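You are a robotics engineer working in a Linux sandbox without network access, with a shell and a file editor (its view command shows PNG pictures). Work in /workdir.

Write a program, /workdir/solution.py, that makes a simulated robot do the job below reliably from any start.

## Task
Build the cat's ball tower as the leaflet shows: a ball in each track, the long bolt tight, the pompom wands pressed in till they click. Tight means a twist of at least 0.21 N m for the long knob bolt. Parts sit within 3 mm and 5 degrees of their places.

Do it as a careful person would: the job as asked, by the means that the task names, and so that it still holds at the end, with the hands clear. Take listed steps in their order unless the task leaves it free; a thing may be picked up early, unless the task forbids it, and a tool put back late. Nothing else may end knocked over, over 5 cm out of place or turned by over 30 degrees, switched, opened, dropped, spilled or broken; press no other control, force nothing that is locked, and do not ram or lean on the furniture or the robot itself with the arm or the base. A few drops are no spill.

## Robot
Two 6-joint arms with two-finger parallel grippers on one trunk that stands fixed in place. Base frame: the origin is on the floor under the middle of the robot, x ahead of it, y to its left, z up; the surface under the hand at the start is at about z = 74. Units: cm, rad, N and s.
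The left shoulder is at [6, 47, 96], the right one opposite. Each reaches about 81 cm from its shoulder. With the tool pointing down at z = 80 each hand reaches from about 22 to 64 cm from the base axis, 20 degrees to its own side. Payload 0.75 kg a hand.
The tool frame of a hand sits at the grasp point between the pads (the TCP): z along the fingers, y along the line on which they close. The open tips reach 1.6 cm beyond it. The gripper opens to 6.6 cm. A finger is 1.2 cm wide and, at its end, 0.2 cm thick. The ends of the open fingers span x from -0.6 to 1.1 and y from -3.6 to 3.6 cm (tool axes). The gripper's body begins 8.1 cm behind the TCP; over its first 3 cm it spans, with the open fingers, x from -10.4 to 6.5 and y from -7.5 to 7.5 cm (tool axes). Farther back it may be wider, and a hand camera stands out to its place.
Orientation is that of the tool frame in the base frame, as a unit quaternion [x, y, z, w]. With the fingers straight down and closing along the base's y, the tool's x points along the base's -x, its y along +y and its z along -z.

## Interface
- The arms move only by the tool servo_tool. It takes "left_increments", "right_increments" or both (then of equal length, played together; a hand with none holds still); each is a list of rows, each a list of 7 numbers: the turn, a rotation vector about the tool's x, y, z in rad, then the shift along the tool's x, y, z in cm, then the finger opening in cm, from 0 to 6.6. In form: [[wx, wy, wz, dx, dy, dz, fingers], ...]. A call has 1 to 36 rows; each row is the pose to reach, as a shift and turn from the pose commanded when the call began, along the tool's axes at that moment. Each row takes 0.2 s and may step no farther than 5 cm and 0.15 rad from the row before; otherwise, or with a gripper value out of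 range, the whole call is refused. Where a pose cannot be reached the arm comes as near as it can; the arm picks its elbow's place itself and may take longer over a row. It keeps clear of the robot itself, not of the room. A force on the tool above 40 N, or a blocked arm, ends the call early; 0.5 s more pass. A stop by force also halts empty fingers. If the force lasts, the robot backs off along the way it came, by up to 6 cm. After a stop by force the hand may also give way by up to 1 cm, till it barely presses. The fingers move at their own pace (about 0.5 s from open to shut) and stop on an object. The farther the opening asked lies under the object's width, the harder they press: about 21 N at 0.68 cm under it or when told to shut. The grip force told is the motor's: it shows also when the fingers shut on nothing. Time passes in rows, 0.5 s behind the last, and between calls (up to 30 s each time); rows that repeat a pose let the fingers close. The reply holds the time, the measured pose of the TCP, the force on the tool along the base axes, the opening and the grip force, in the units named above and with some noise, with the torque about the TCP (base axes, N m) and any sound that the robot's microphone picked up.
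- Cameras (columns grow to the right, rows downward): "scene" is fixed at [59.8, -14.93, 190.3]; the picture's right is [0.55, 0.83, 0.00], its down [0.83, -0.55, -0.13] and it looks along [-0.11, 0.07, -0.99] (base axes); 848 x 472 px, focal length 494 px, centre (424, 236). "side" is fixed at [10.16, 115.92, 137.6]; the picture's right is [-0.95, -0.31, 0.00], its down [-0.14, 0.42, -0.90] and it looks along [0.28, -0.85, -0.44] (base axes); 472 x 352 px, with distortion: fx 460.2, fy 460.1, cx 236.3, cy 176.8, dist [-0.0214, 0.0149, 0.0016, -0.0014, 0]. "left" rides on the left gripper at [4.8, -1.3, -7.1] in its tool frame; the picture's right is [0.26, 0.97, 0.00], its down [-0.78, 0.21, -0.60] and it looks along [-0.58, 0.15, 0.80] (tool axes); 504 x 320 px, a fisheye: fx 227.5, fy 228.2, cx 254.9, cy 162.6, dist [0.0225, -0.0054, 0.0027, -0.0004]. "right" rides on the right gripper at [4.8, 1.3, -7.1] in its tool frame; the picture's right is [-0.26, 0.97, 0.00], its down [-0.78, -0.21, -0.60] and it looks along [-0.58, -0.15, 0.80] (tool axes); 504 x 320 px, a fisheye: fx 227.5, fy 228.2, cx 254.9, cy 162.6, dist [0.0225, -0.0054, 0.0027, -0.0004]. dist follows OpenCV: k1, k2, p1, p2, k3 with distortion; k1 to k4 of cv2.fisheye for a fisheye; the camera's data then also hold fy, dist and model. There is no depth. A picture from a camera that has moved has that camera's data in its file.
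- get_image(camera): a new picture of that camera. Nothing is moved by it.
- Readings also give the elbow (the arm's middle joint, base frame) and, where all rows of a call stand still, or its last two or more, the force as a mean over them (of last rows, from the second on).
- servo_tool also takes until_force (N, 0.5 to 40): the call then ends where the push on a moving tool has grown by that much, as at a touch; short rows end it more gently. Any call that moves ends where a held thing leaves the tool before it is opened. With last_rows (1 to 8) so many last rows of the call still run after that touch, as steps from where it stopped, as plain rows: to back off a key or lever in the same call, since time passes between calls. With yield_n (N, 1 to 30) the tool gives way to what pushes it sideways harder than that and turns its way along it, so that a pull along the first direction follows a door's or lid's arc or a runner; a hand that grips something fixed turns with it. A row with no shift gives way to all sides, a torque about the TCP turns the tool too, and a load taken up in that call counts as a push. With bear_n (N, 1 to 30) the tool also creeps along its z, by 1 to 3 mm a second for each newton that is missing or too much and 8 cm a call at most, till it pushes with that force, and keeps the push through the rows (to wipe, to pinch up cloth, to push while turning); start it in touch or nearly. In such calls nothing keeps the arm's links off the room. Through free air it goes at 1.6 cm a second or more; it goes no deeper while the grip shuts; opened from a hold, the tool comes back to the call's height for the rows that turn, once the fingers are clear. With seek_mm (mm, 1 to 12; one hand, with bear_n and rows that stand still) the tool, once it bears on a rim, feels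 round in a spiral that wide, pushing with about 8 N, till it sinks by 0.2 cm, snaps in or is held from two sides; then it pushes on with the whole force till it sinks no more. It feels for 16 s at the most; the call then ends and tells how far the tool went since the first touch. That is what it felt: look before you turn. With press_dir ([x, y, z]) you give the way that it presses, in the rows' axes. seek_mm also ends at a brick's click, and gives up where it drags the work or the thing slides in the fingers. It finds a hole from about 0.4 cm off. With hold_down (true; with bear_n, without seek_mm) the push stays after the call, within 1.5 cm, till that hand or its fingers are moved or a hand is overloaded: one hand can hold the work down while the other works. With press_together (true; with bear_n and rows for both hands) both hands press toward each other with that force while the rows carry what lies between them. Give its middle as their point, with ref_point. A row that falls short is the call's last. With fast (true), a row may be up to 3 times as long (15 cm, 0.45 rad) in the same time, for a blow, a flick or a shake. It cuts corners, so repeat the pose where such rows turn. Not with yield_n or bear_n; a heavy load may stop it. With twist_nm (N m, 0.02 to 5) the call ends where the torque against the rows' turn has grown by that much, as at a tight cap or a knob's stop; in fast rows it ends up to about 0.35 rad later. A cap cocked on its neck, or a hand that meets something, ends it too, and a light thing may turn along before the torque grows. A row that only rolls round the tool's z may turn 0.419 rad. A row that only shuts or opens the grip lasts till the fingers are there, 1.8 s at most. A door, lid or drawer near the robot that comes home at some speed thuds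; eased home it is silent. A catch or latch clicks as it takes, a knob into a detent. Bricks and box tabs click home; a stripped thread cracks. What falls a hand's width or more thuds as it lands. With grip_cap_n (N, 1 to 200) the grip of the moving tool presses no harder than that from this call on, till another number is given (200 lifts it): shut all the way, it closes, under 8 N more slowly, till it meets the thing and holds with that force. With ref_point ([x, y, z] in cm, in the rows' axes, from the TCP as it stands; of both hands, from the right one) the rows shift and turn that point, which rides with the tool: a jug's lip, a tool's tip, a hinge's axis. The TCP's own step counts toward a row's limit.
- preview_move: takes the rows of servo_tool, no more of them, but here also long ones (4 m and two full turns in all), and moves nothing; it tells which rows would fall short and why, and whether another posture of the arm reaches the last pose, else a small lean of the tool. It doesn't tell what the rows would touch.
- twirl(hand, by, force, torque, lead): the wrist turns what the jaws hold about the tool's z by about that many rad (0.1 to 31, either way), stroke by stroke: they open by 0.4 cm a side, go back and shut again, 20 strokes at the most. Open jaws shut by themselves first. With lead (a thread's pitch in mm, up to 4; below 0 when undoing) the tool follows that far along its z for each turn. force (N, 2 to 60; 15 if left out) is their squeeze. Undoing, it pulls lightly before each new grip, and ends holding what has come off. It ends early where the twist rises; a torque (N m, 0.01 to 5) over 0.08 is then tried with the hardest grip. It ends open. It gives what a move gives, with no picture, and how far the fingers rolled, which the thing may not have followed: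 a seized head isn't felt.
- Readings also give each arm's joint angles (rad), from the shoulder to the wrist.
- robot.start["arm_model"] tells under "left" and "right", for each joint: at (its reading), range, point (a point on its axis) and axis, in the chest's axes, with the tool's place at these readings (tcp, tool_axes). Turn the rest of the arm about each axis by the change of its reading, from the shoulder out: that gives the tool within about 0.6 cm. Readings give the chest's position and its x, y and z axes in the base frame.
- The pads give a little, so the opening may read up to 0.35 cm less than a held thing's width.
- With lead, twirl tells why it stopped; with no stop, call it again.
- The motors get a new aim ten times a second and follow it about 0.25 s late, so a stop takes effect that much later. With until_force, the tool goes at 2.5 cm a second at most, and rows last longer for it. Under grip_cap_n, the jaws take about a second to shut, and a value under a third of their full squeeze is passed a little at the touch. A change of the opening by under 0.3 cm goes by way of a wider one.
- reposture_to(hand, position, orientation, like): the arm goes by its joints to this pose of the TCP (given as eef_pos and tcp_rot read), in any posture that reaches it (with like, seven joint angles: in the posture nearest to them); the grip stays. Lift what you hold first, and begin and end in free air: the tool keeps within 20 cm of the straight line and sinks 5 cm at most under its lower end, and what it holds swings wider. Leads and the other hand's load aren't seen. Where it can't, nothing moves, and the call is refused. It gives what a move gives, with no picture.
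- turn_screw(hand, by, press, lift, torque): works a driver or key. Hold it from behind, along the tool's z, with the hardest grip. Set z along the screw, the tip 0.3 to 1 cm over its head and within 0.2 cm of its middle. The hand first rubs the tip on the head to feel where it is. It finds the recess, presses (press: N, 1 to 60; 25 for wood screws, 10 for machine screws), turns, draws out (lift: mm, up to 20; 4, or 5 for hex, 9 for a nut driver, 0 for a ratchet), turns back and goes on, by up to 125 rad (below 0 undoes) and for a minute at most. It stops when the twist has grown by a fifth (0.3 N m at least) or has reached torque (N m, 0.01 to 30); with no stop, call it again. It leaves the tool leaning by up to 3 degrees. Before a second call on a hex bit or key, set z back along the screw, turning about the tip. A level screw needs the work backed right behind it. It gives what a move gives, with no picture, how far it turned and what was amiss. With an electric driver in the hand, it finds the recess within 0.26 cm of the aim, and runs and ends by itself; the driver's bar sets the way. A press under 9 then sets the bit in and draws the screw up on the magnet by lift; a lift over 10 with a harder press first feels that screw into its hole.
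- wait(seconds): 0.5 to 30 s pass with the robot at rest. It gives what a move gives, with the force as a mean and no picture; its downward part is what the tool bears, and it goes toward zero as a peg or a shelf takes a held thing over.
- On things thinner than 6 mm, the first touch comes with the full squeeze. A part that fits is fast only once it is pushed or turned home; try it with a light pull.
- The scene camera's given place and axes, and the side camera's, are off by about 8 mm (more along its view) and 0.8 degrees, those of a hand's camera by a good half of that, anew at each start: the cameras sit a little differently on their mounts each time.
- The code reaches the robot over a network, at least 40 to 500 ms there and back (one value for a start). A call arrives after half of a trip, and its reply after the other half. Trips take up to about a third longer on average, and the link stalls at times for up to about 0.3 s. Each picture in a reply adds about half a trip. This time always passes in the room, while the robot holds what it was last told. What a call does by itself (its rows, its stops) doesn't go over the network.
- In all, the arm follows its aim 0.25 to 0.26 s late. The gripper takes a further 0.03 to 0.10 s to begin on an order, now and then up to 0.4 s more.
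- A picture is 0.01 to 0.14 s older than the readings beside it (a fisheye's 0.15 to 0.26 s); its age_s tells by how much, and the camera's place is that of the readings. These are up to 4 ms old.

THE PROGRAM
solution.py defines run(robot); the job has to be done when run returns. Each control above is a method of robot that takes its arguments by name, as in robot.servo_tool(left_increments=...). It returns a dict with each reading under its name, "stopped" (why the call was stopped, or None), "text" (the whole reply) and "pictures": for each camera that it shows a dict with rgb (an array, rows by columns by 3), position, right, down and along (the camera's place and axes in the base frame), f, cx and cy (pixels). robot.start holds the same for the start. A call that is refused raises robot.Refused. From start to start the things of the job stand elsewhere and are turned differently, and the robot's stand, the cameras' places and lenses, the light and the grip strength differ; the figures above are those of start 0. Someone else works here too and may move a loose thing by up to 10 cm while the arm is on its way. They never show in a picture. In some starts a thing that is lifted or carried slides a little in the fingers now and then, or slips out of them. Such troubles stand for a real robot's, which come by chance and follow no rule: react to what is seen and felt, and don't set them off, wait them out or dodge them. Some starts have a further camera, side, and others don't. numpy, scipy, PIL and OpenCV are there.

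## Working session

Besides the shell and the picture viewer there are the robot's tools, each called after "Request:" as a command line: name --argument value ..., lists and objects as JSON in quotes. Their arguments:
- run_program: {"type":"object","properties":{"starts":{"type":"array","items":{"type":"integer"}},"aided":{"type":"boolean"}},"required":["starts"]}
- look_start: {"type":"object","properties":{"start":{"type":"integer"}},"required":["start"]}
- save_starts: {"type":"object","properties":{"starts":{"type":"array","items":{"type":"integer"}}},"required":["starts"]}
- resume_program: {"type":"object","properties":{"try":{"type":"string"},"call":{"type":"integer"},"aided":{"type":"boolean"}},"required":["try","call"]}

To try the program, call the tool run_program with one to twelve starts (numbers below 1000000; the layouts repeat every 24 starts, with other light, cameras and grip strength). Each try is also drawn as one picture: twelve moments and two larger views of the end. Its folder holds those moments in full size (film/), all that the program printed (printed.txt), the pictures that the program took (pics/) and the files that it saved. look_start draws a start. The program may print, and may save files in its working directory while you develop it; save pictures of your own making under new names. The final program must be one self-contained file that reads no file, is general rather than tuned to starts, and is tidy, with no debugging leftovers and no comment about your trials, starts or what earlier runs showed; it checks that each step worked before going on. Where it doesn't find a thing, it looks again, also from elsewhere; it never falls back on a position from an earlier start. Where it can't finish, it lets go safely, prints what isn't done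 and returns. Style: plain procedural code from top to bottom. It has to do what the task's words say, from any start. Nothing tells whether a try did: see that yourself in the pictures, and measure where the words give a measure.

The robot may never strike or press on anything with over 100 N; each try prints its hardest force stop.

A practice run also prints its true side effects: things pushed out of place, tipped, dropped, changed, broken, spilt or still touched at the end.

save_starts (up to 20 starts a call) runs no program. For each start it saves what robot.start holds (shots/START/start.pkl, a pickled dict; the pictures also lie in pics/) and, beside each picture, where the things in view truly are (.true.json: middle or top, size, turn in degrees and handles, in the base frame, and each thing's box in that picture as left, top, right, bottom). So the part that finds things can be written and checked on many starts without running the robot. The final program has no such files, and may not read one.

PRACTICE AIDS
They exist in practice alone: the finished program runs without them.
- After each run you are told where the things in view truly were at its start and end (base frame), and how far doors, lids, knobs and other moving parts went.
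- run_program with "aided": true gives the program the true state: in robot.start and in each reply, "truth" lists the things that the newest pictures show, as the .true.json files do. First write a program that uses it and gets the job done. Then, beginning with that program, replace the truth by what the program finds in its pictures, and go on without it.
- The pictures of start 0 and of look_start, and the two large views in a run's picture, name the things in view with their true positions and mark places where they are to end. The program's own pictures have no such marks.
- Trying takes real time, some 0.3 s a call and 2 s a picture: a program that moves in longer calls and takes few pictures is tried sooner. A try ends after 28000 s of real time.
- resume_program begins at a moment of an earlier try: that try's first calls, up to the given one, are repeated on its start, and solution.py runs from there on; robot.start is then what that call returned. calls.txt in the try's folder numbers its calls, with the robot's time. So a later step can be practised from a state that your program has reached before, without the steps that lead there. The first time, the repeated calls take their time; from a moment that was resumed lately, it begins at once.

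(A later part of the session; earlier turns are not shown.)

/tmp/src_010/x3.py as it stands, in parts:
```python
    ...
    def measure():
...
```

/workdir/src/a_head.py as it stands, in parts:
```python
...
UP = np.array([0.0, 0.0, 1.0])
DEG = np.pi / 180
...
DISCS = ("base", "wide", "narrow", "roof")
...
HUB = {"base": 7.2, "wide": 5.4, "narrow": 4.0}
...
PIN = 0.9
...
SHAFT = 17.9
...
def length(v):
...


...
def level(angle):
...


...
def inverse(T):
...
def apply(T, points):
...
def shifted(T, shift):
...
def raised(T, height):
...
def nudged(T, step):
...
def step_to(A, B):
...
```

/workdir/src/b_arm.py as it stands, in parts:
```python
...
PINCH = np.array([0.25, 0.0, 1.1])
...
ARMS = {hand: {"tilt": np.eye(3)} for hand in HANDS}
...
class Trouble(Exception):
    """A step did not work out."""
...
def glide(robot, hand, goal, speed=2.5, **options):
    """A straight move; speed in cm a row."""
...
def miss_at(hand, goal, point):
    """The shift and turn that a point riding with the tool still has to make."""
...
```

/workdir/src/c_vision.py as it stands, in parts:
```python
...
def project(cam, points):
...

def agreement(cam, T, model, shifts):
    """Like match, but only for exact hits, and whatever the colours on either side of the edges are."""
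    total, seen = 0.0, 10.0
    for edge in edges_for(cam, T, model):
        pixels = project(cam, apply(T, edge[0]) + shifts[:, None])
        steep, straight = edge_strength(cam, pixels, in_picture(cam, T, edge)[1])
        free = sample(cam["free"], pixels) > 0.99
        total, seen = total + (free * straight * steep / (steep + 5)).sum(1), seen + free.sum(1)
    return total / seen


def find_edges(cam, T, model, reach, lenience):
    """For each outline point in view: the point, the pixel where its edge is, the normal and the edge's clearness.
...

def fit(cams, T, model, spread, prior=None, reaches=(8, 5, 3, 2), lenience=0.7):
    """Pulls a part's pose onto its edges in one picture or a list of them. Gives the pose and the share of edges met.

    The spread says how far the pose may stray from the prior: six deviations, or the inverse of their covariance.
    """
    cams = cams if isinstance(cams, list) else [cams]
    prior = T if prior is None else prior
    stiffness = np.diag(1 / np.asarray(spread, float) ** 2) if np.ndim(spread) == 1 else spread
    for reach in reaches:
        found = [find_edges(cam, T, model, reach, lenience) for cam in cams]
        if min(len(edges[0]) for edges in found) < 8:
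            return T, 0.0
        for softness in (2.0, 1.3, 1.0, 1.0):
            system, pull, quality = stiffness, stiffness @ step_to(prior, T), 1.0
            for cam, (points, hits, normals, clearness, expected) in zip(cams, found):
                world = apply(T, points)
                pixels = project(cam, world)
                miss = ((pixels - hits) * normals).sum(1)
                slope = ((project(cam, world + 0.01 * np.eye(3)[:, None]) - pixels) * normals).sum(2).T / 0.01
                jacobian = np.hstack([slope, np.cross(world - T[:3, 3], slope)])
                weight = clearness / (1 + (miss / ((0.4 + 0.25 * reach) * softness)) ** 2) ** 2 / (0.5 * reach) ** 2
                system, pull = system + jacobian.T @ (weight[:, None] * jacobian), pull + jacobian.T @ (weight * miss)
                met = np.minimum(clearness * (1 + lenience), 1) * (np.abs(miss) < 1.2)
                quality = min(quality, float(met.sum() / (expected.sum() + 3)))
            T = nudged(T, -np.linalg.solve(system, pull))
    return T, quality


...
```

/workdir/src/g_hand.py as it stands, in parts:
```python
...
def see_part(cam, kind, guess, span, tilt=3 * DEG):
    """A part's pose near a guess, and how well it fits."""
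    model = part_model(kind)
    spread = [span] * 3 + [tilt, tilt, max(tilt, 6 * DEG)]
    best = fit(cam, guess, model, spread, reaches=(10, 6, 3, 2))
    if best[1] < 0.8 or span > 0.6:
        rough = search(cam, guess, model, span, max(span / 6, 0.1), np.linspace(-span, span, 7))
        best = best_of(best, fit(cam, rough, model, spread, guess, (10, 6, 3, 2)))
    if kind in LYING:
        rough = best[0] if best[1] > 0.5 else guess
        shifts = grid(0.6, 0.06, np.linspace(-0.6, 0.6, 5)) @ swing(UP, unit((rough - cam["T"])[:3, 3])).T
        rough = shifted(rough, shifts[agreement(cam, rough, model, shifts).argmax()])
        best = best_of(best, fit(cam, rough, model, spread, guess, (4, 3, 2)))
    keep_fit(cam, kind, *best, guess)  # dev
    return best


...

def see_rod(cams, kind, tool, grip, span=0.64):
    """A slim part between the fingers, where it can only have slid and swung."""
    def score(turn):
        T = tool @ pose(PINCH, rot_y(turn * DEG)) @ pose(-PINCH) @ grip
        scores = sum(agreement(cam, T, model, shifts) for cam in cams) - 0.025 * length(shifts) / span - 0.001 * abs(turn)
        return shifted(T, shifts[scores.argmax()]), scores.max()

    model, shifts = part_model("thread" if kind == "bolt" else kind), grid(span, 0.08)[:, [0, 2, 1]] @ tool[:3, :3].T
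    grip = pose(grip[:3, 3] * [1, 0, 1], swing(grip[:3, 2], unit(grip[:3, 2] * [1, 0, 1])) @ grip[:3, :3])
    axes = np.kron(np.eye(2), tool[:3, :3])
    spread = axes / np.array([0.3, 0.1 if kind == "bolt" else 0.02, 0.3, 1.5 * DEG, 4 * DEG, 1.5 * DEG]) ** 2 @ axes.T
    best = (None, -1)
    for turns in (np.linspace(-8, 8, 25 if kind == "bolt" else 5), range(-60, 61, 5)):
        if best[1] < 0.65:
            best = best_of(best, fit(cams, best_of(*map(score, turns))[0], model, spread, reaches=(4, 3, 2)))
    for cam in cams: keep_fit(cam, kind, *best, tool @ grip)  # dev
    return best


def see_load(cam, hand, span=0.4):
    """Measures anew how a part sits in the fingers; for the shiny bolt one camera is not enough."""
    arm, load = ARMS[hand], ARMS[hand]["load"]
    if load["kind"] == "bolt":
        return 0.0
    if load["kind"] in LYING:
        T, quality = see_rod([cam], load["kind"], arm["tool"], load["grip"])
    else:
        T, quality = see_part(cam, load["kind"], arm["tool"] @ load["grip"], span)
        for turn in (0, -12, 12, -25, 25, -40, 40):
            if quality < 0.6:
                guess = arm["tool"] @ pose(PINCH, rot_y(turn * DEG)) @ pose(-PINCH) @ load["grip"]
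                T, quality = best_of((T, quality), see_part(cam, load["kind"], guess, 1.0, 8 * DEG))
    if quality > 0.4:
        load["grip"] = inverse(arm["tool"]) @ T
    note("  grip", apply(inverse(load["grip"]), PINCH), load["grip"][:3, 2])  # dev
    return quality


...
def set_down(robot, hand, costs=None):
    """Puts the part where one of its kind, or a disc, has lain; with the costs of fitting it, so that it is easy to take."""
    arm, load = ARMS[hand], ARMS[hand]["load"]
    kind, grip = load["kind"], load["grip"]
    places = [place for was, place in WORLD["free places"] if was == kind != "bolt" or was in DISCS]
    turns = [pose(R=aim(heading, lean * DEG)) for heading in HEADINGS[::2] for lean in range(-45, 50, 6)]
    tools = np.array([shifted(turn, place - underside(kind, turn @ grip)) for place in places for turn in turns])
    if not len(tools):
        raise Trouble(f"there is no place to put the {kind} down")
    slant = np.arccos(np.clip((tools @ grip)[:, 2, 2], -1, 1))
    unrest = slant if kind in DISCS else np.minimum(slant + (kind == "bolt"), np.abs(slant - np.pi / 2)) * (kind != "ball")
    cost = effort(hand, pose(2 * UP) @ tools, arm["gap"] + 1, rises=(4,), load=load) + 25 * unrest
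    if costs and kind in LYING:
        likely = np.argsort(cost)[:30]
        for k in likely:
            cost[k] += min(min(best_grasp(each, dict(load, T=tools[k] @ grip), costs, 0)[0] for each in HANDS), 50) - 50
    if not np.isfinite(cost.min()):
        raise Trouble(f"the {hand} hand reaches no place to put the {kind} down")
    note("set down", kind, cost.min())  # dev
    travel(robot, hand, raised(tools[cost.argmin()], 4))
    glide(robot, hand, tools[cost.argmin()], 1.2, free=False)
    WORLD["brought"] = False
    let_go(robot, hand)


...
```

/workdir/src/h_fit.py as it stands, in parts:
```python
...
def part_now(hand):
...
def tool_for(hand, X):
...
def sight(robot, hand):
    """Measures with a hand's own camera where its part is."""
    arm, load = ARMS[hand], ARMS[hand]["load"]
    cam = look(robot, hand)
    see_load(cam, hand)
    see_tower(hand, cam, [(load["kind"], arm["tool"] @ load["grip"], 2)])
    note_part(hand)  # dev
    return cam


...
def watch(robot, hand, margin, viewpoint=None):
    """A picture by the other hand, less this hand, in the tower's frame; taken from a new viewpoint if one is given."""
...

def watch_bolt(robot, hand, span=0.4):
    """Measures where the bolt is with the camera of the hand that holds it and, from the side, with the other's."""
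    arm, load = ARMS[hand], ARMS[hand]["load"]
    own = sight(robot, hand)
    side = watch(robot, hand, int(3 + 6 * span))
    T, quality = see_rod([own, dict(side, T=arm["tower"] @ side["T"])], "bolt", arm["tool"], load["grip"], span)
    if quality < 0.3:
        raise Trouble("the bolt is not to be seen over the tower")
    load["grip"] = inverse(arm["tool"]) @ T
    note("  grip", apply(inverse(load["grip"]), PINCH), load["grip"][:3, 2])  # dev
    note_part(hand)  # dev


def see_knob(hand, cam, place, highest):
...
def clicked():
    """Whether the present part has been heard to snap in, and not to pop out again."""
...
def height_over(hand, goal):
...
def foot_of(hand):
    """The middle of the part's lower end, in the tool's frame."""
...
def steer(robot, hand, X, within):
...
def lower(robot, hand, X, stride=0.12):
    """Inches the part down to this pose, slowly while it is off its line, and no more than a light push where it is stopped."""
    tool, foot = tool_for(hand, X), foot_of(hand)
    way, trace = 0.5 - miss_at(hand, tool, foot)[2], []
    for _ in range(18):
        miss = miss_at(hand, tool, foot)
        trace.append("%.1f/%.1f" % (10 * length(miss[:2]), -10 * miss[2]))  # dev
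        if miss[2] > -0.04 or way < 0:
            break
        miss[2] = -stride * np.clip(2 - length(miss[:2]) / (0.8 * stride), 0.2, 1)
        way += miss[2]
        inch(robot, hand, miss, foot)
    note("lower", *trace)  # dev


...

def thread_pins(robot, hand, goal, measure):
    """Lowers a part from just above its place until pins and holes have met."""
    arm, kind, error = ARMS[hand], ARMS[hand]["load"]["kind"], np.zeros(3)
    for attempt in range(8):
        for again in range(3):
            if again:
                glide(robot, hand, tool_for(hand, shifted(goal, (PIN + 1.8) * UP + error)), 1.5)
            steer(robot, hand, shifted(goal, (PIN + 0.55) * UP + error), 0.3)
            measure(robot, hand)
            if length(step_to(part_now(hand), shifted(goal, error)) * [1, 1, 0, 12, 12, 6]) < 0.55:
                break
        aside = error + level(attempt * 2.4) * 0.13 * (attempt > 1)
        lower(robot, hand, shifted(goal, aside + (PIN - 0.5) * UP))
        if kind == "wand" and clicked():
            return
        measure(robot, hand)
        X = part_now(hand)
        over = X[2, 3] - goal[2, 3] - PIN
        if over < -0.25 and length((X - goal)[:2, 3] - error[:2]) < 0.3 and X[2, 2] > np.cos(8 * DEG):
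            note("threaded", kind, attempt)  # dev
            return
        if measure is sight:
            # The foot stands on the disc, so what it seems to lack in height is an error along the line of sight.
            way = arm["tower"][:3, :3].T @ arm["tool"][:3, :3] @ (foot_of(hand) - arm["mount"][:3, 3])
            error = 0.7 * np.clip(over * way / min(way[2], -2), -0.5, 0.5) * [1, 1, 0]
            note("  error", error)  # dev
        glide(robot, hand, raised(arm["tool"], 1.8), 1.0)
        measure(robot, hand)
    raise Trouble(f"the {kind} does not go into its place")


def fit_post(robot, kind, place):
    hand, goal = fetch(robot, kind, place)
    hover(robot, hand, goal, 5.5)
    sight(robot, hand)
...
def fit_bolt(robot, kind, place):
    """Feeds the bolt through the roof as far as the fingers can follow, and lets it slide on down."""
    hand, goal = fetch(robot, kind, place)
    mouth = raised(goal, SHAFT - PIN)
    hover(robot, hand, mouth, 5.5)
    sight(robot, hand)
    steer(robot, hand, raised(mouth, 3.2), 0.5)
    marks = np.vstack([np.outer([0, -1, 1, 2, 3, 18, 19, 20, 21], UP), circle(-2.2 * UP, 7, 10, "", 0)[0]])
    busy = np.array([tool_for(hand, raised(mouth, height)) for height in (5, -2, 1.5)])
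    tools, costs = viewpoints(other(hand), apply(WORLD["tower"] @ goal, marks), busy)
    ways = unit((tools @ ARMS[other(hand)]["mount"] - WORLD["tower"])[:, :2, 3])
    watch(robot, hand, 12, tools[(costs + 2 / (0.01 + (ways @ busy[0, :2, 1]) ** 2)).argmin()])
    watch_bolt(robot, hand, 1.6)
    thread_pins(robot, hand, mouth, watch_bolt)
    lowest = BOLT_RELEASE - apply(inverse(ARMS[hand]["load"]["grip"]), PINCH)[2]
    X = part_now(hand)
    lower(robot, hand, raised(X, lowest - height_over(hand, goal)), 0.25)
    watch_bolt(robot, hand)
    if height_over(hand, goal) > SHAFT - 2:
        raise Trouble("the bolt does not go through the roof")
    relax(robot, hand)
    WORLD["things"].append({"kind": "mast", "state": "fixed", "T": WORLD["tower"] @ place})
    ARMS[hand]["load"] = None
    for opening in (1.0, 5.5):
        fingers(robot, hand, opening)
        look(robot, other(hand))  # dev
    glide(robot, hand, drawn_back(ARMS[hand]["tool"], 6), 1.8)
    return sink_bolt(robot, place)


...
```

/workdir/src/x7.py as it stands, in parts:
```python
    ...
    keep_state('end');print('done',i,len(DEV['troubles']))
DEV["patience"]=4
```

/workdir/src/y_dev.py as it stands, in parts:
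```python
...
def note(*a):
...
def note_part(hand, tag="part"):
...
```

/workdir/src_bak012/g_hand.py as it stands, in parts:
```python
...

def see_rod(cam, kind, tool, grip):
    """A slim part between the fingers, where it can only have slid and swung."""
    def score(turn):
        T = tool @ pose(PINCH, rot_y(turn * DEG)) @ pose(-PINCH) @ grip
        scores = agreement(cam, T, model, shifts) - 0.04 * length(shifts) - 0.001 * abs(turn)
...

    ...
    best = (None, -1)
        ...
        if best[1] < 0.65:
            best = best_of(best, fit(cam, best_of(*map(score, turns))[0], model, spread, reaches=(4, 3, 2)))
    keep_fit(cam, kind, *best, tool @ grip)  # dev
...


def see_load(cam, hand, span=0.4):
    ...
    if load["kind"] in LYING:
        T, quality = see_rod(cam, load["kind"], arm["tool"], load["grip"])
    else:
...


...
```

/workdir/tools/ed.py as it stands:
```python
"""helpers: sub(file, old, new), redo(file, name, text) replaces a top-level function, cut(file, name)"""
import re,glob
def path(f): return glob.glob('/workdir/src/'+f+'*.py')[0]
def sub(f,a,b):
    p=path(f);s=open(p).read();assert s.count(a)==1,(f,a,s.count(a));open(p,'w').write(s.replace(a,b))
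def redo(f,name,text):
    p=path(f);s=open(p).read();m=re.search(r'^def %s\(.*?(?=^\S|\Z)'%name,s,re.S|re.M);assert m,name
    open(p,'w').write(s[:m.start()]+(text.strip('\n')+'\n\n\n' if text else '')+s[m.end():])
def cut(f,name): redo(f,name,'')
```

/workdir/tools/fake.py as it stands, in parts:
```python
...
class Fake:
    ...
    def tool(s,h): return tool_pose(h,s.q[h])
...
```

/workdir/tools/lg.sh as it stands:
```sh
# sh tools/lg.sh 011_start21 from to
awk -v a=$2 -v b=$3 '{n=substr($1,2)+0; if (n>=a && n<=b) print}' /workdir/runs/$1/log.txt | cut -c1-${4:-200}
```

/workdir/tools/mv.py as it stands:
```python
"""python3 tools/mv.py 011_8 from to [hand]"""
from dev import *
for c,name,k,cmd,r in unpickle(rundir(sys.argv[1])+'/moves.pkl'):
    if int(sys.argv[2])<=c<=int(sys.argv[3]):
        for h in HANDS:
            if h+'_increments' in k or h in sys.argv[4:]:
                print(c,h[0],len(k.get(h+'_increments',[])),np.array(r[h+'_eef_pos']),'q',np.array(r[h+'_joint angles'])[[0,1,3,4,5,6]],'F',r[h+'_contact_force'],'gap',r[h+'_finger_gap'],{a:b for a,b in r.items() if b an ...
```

View /workdir/v/a.png

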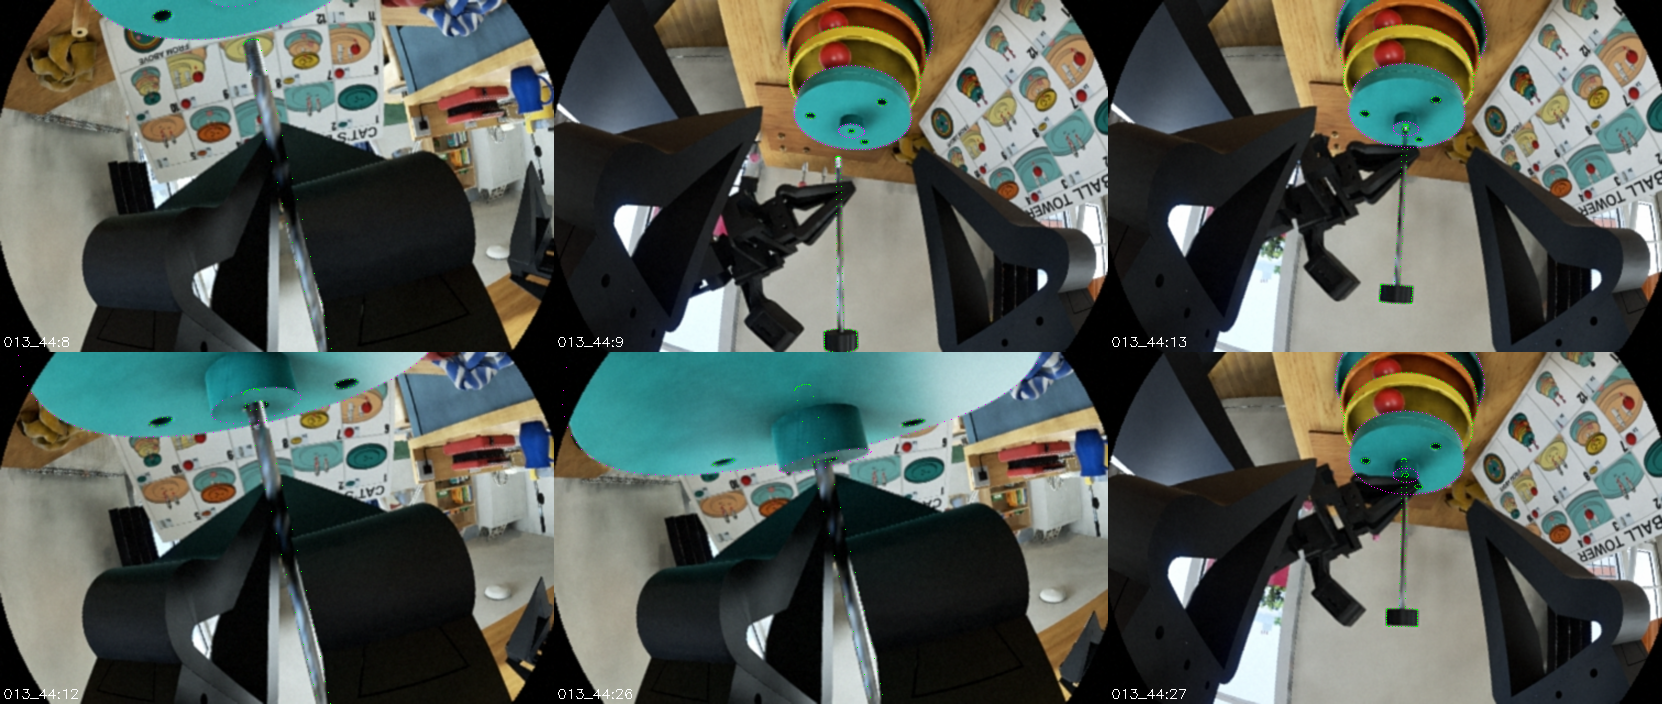

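```bash
cd /workdir; python3 - <<'E'
import sys; sys.path.insert(0,'tools')
from ed import *
redo('h','thread_pins','''
def thread_pins(robot, hand, goal, measure):
    """Lowers a part from just above its place until pins and holes have met."""
    def offset():
        return miss_at(hand, tool_for(hand, shifted(goal, error)), foot_of(hand))

    arm, kind, error = ARMS[hand], ARMS[hand]["load"]["kind"], np.zeros(3)
    for attempt in range(8):
        for again in range(3):
            if again or attempt:
                glide(robot, hand, tool_for(hand, shifted(goal, (PIN + 1.8) * UP + error)), 1.5)
            steer(robot, hand, shifted(goal, (PIN + 0.55) * UP + error), 0.3)
            measure(robot, hand)
            shoulder_sinking = arm["play"][1] > 0
            if length(offset() * [1, 1, 0, 12, 12, 6]) < 0.55 and shoulder_sinking:
                break
        aside = error + level(attempt * 2.4) * 0.13 * (attempt > 1)
        lower(robot, hand, shifted(goal, aside + (PIN - 0.5) * UP))
        if kind == "wand" and clicked():
            return
        measure(robot, hand)
        over = height_over(hand, goal) - PIN
        if over < -0.25 and length(offset()[:2]) < 0.3 and part_now(hand)[2, 2] > np.cos(8 * DEG):
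            note("threaded", kind, attempt)  # dev
            return
        if measure is sight:
            # The foot stands on the disc, so what it seems to lack in height is an error along the line of sight.
            way = arm["tower"][:3, :3].T @ arm["tool"][:3, :3] @ (foot_of(hand) - arm["mount"][:3, 3])
            error = 0.7 * np.clip(over * way / min(way[2], -2), -0.5, 0.5) * [1, 1, 0]
            note("  error", error)  # dev
        glide(robot, hand, raised(arm["tool"], 1.8), 1.0)
        measure(robot, hand)
    raise Trouble(f"the {kind} does not go into its place")
''')
sub('h','''    watch_bolt(robot, hand)
    if height_over(hand, goal) > SHAFT - 2:''','''    if height_over(hand, goal) > SHAFT - 1.3:''')
sub('h','''    for _ in range(18):
        miss = miss_at(hand, tool, foot)''','''    for _ in range(22):
        miss = miss_at(hand, tool, foot)''')
sub('h','''    for opening in (1.0, 5.5):
''','''    for opening in (1.0, 1.1, 5.5):
''')
E
sed -i 's/DEV\["patience"\]=4/DEV["patience"]=1/' src/x7.py; python3 tools/resume.py 012_44:15; sh tools/lg.sh 013_start44 760 945 150 | grep -E "touch|gap|grip|pick|TROUB|set down|lower|view"
```

```text
012_44 call 596
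[760 1219s] TROUBLE the bolt is not to be seen over the tower
[764 1237s] set down bolt 0.79
[770 1256s] pick bolt right [ 42.37 -18.34  75.77] 3.87 lean 58.0 z -14.3 lying
[778 1270s] touch 0.6 [-0.18 -0.16 -0.54] [ 0.6  1.7 20.1]
[781 1274s] gap bolt 0.49
[787 1294s] view [ 7.7  18.94 32.04]
[790 1294s]   grip [  0.41   0.03 -14.19] [-0.99 -0.   -0.15]
[793 1304s]   grip [  0.42   0.03 -13.98] [-0.99 -0.01 -0.15]
[803 1316s] lower 2.0/9.7 1.5/10.0 1.0/9.0 1.5/7.7 0.7/7.4 1.1/6.9 0.8/4.8 0.6/2.1 0.7/1.9 0.6/1.3 1.0/-0.9
[805 1316s]   grip [  0.34   0.04 -14.38] [-0.99 -0.   -0.15]
[808 1320s]   grip [  0.41   0.01 -14.05] [-0.99 -0.01 -0.15]
[811 1324s]   grip [  0.4    0.04 -13.94] [-0.99  0.   -0.15]
[819 1334s] lower 0.5/8.0 0.4/7.4 0.3/5.2 0.4/3.6 0.4/3.3 0.4/3.2 0.7/3.3 0.4/1.4 0.3/-0.2
[821 1334s]   grip [  0.36   0.03 -13.89] [-0.99 -0.   -0.15]
[833 1349s] lower 0.0/30.6 1.3/27.0 0.5/26.6 0.1/26.3 0.3/23.6 0.8/19.9 0.6/19.4 0.5/15.7 1.2/9.3 1.0/5.1 0.8/5.0 1.5/2.9 0.5/-0.8
[834 1349s] TROUBLE the tower is not where it was
[838 1368s] set down bolt -46.12
[842 1393s] TROUBLE the bolt does not come to sit well in a hand
[845 1398s] pick bolt right [ 43.33 -19.09  75.78] 4.01 lean 58.0 z -14.3 lying
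[853 1413s] touch 0.6 [-0.18 -0.15 -0.54] [ 1.5  1.9 16.7]
[856 1417s] gap bolt 0.49
[862 1438s] view [ 8.53 18.26 28.98]
[865 1438s]   grip [  0.66  -0.01 -14.19] [-0.98  0.   -0.22]
[868 1447s]   grip [  0.37   0.07 -14.03] [-0.99  0.   -0.15]
[872 1453s]   grip [  0.37   0.02 -14.21] [-0.99 -0.01 -0.15]
[883 1467s] lower 2.0/10.7 0.8/9.7 0.5/9.2 0.6/7.6 1.5/4.5 0.4/2.2 1.0/2.4 1.3/1.8 0.4/1.5 0.5/1.2 0.7/1.0 0.8/0.3
[885 1467s]   grip [  0.39   0.03 -14.54] [-0.99 -0.   -0.15]
[888 1471s]   grip [  0.23   0.04 -14.25] [-0.99 -0.   -0.15]
[891 1474s]   grip [  0.41   0.01 -14.2 ] [-0.99 -0.01 -0.15]
[901 1487s] lower 1.5/11.2 0.8/11.2 0.9/10.5 0.6/8.7 1.0/7.1 0.6/5.9 0.7/4.6 0.3/2.8 0.5/2.9 0.1/1.2 0.8/-0.2
[903 1487s]   grip [  0.42   0.04 -14.53] [-0.99 -0.   -0.15]
[906 1491s]   grip [ -0.02   0.1  -14.3 ] [-0.99  0.01 -0.14]
[909 1495s]   grip [  0.43   0.05 -14.01] [-0.99  0.   -0.15]
[913 1501s] lower 3.5/6.2 0.9/0.7 0.3/0.8 0.5/0.7 0.4/-0.3
[915 1501s]   grip [  0.41   0.03 -14.44] [-0.99 -0.   -0.15]
[918 1506s]   grip [ -0.16   0.12 -14.33] [-0.99  0.01 -0.14]
[921 1509s]   grip [  0.45   0.01 -14.2 ] [-0.99 -0.01 -0.15]
[930 1521s] lower 3.0/8.6 1.4/7.2 0.5/5.0 0.8/4.4 0.9/4.0 1.2/3.0 1.3/0.7 0.8/0.8 1.1/0.9 1.7/-1.8
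[932 1521s]   grip [  0.25   0.05 -14.24] [-0.99 -0.   -0.16]
[944 1536s] lower 0.0/25.8 0.5/26.1 0.6/24.6 0.3/21.0 0.5/17.0 0.6/15.4 1.6/12.6 0.6/9.5 0.8/8.0 0.5/6.2 0.4/3.5 1.3/0.7 0.3/0.2
[945 1536s] TROUBLE the tower is not where it was
```

```bash
cd /workdir; python3 tools/mv.py 013_44 773 783; sh tools/lg.sh 013_start44 770 790 150 | grep -E "look|fit bolt"; python3 tools/show.py 3 2.2 013_44:55,56,57,60,62,68@130,0,250,220
```

```text
773 r 7 [ 33.52 -26.79  79.09] q [ 0.65  0.53  1.83 -0.03  1.16 -0.09] F [1.5, 2.0, 3.0] gap 2.9 {}
775 r 5 [ 32.65 -27.38  76.44] q [ 0.65  0.57  1.88 -0.03  1.06 -0.09] F [3.8, 2.4, 7.0] gap 2.89 {}
777 r 1 [ 32.66 -27.39  76.42] q [ 0.65  0.57  1.88 -0.04  1.06 -0.09] F [5.3, 3.9, 13.8] gap 2.87 {}
778 r 2 [ 32.66 -27.39  76.41] q [ 0.65  0.56  1.89 -0.04  1.06 -0.08] F [0.6, 1.7, 20.1] gap 2.85 {}
779 r 2 [ 32.64 -27.38  76.43] q [ 0.65  0.56  1.88 -0.04  1.06 -0.08] F [-1.7, -0.6, 0.9] gap 2.89 {}
780 r 2 [ 32.66 -27.32  76.38] q [ 0.65  0.56  1.89 -0.03  1.05 -0.09] F [1.6, 1.5, -1.6] gap 1.09 {}
781 r 2 [ 32.67 -27.34  76.39] q [ 0.65  0.56  1.89 -0.03  1.05 -0.09] F [-0.1, -0.2, -0.6] gap 0.49 {}
782 r 7 [ 32.62 -27.38  81.34] q [ 0.65  0.45  1.88 -0.03  1.18 -0.1 ] F [0.2, -0.2, -7.2] gap 0.49 {}
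[770 1256s] look 52 scene
[772 1261s] look 53 right
[772 1261s]   fit bolt q 0.79 [ 42.06 -18.75  76.66] axis [0.72 0.68 0.14] [-0.31 -0.41  0.89  1.41 -1.46 -1.01]
[772 1261s]   fit bolt q 0.79 [ 42.06 -18.75  76.66] axis [0.72 0.68 0.14] [-0.31 -0.41  0.89  1.41 -1.46 -1.01]
[774 1265s] look 54 right
[774 1265s]   fit bolt q 0.83 [ 42.02 -18.67  76.46] axis [0.72 0.68 0.16] [-0.04  0.08 -0.2   0.48 -0.51  0.06]
[776 1267s] look 55 right
[776 1267s]   fit bolt q 0.81 [ 41.92 -18.63  76.38] axis [0.71 0.68 0.16] [-0.11  0.05 -0.08  0.22 -0.24  0.38]
[783 1276s] look 56 right
[785 1283s] look 57 right
[788 1294s] look 58 left
[789 1294s] look 59 right
[790 1294s] look 60 left
[790 1294s]   fit bolt q 0.55 [ 58.4   -1.83 112.8 ] axis [ 0.39 -0.07  0.92] [ 6.05 -1.12 -1.47  4.36 23.05 -0.13]
[790 1294s]   fit bolt q 0.55 [ 58.4   -1.83 112.8 ] axis [ 0.39 -0.07  0.92] [ 6.05 -1.12 -1.47  4.36 23.05 -0.13]
```

View /workdir/v/a.png

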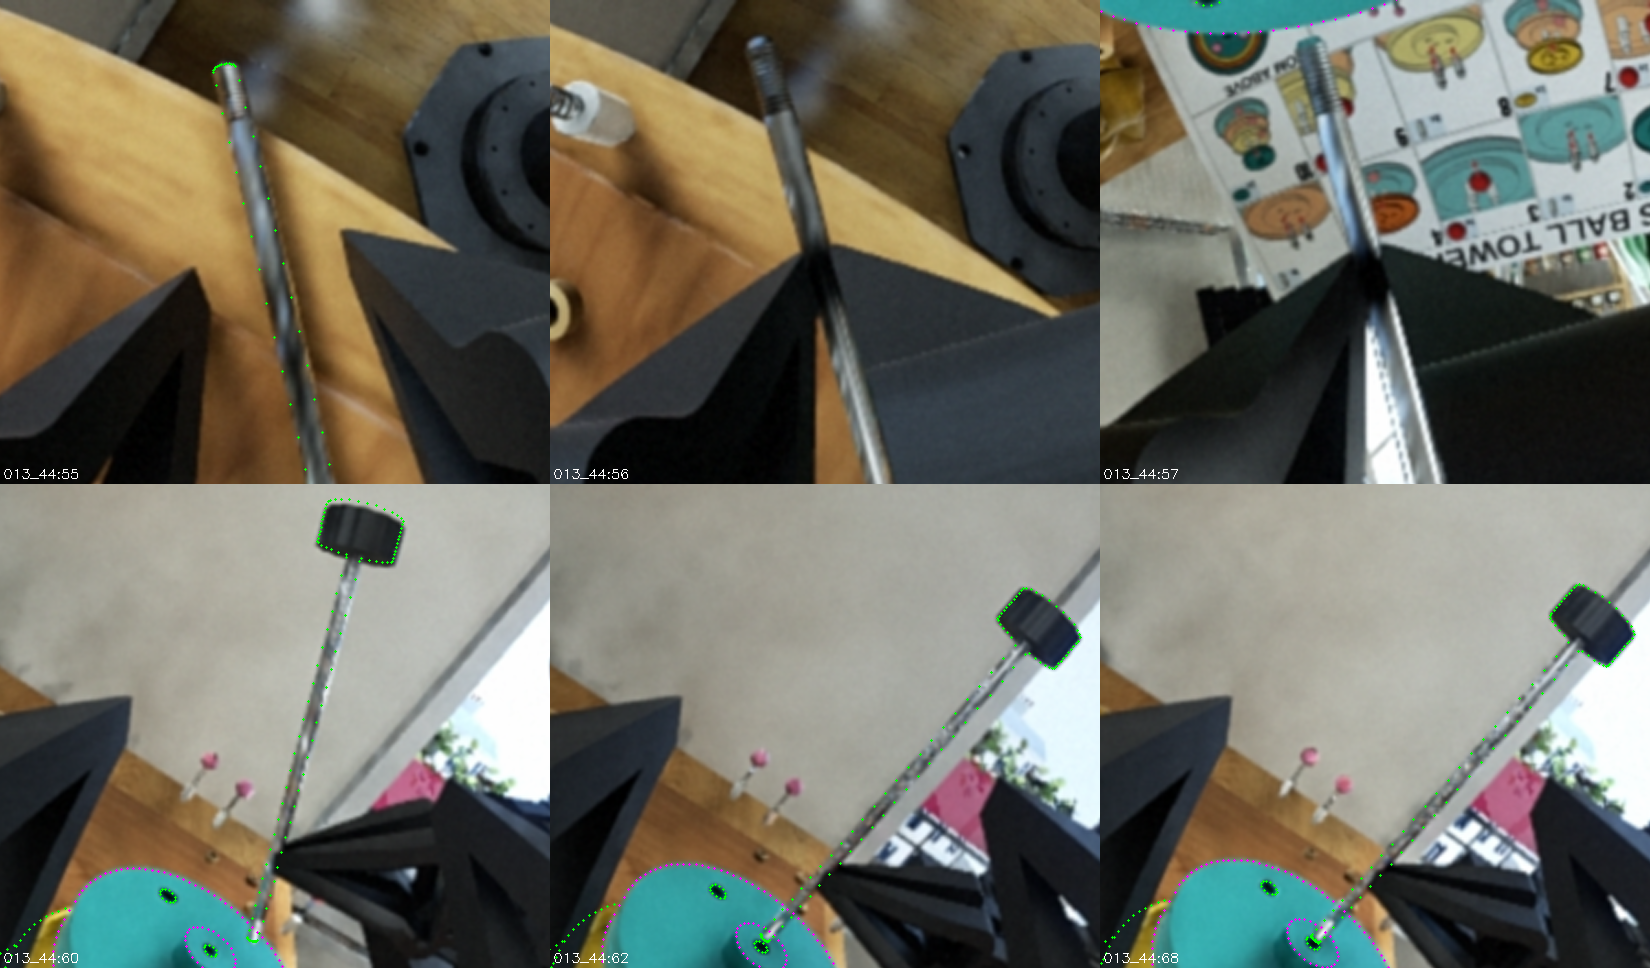

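```bash
cd /workdir; python3 - <<'E'
import sys; sys.path.insert(0,'tools')
from ed import *
sub('g','def see_rod(cams,','def see_rod(cam,')
sub('g','sum(agreement(cam, T, model, shifts) for cam in cams)','agreement(cam, T, model, shifts)')
sub('g','fit(cams, best_of','fit(cam, best_of')
sub('g','for cam in cams: keep_fit','keep_fit')
sub('g','see_rod([cam], load','see_rod(cam, load')
sub('g','0.1 if kind == "bolt" else 0.02, 0.3, 1.5 * DEG, 4 * DEG, 1.5 * DEG]','0.02, 0.3, skew, 4 * DEG, skew]')
sub('g','''    axes = np.kron(np.eye(2), tool[:3, :3])
''','''    axes, skew = np.kron(np.eye(2), tool[:3, :3]), (0.1 if kind == "bolt" else 1.5) * DEG
''')
redo('h','watch_bolt','''
def watch_bolt(robot, hand, span=0.4):
    """Measures where the bolt is: its own hand sees how the fingers stand to the tower, the other sees it from the side."""
    arm, load = ARMS[hand], ARMS[hand]["load"]
    sight(robot, hand)
    cam = watch(robot, hand, int(3 + 6 * span))
    T, quality = see_rod(dict(cam, T=arm["tower"] @ cam["T"]), "bolt", arm["tool"], load["grip"], span)
    if quality < 0.4:
        raise Trouble("the bolt is not to be seen over the tower")
    load["grip"] = inverse(arm["tool"]) @ T
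    note("  grip", apply(inverse(load["grip"]), PINCH), load["grip"][:3, 2])  # dev
    note_part(hand)  # dev
''')
sub('h','''    note_part(hand)  # dev
    return cam
''','''    note_part(hand)  # dev
''')
sub('c','''def fit(cams, T, model, spread, prior=None, reaches=(8, 5, 3, 2), lenience=0.7):''','''def fit(cam, T, model, spread, prior=None, reaches=(8, 5, 3, 2), lenience=0.7):''')
redo('c','fit','''
def fit(cam, T, model, spread, prior=None, reaches=(8, 5, 3, 2), lenience=0.7):
    """Pulls a part's pose onto its edges in a picture. Gives the pose and the share of edges met.

    The spread says how far the pose may stray from the prior: six deviations, or the inverse of their covariance.
    """
    prior = T if prior is None else prior
    stiffness = np.diag(1 / np.asarray(spread, float) ** 2) if np.ndim(spread) == 1 else spread
    for reach in reaches:
        points, hits, normals, clearness, expected = find_edges(cam, T, model, reach, lenience)
        if len(points) < 8:
            return T, 0.0
        for softness in (2.0, 1.3, 1.0, 1.0):
            world = apply(T, points)
            pixels = project(cam, world)
            miss = ((pixels - hits) * normals).sum(1)
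            slope = ((project(cam, world + 0.01 * np.eye(3)[:, None]) - pixels) * normals).sum(2).T / 0.01
            jacobian = np.hstack([slope, np.cross(world - T[:3, 3], slope)])
            weight = clearness / (1 + (miss / ((0.4 + 0.25 * reach) * softness)) ** 2) ** 2 / (0.5 * reach) ** 2
            pull = stiffness @ step_to(prior, T) + jacobian.T @ (weight * miss)
            T = nudged(T, -np.linalg.solve(stiffness + jacobian.T @ (weight[:, None] * jacobian), pull))
    met = np.minimum(clearness * (1 + lenience), 1) * (np.abs(miss) < 1.2)
    return T, float(met.sum() / (expected.sum() + 3))
''')
sub('g','if was == kind != "bolt" or was in DISCS]','if was == kind != "bolt" or was in (HUB if kind == "bolt" else DISCS)]')
E
python3 tools/resume.py 012_44:15
```

```text
012_44 call 596
```

Request:
resume_program --try "012_start44" --call 596 --aided true

```text
start 44: the program ran to its end; ended at 1816 s after 435 calls; force stops 0; side effects: none; picture: runs/014_start44/film.png
truly, at the start (base frame, cm): ball tower base middle [52.5, -1.0, 75.4], turned -90.0 degrees; wide ball track middle [56.5, 32.8, 75.9], turned -90.0 degrees; narrow ball track middle [58.0, -36.3, 75.9], turned -90.0 degrees; tower roof middle [37.2, -24.3, 76.7], turned 109.0 degrees; tower post middle [33.0, 48.4, 76.4], turned 153.0 degrees; tower post middle [37.4, -1.0, 76.4], turned 22.0 degrees; tower post middle [42.1, 9.6, 74.8], turned 4.0 degrees; tower post middle [36.7, 9.2, 76.4], turned 39.0 degrees; tower post middle [31.5, 37.4, 75.0], turned -74.0 degrees; tower post middle [36.9, 14.6, 77.3], turned 76.0 degrees; tower post middle [35.5, 3.6, 76.4], turned 174.0 degrees; tower post middle [32.1, 26.6, 76.4], turned -93.0 degrees; tower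 post middle [32.4, 10.7, 76.4], turned 77.0 degrees; cat ball middle [67.1, 18.0, 76.7], turned -110.0 degrees; cat ball middle [56.0, 17.3, 76.9], turned 90.0 degrees; cat ball middle [36.5, -8.3, 75.8], turned 163.0 degrees
truly, at the end (base frame, cm): ball tower base middle [52.4, -1.2, 75.4], turned -91.0 degrees; wide ball track middle [52.5, -1.2, 80.8], turned -92.0 degrees; narrow ball track middle [52.4, -1.1, 85.8], turned -93.0 degrees; tower roof middle [52.4, -1.2, 91.6], turned 26.0 degrees; cat ball middle [50.9, 5.2, 87.0], turned -72.0 degrees; cat ball middle [48.4, 5.6, 82.1], turned 62.0 degrees; cat ball middle [47.8, -9.1, 77.1], turned 170.0 degrees; long knob bolt middle [52.4, -1.2, 85.2], turned 29.0 degrees; pompom wand middle [55.3, 2.9, 95.9], turned -75.0 degrees; pompom wand middle [47.5, -0.8, 95.9], turned -151.0 degrees; pompom wand middle [54.6, -5.7, 95.9], turned 145.0 degrees
done 18 1
```

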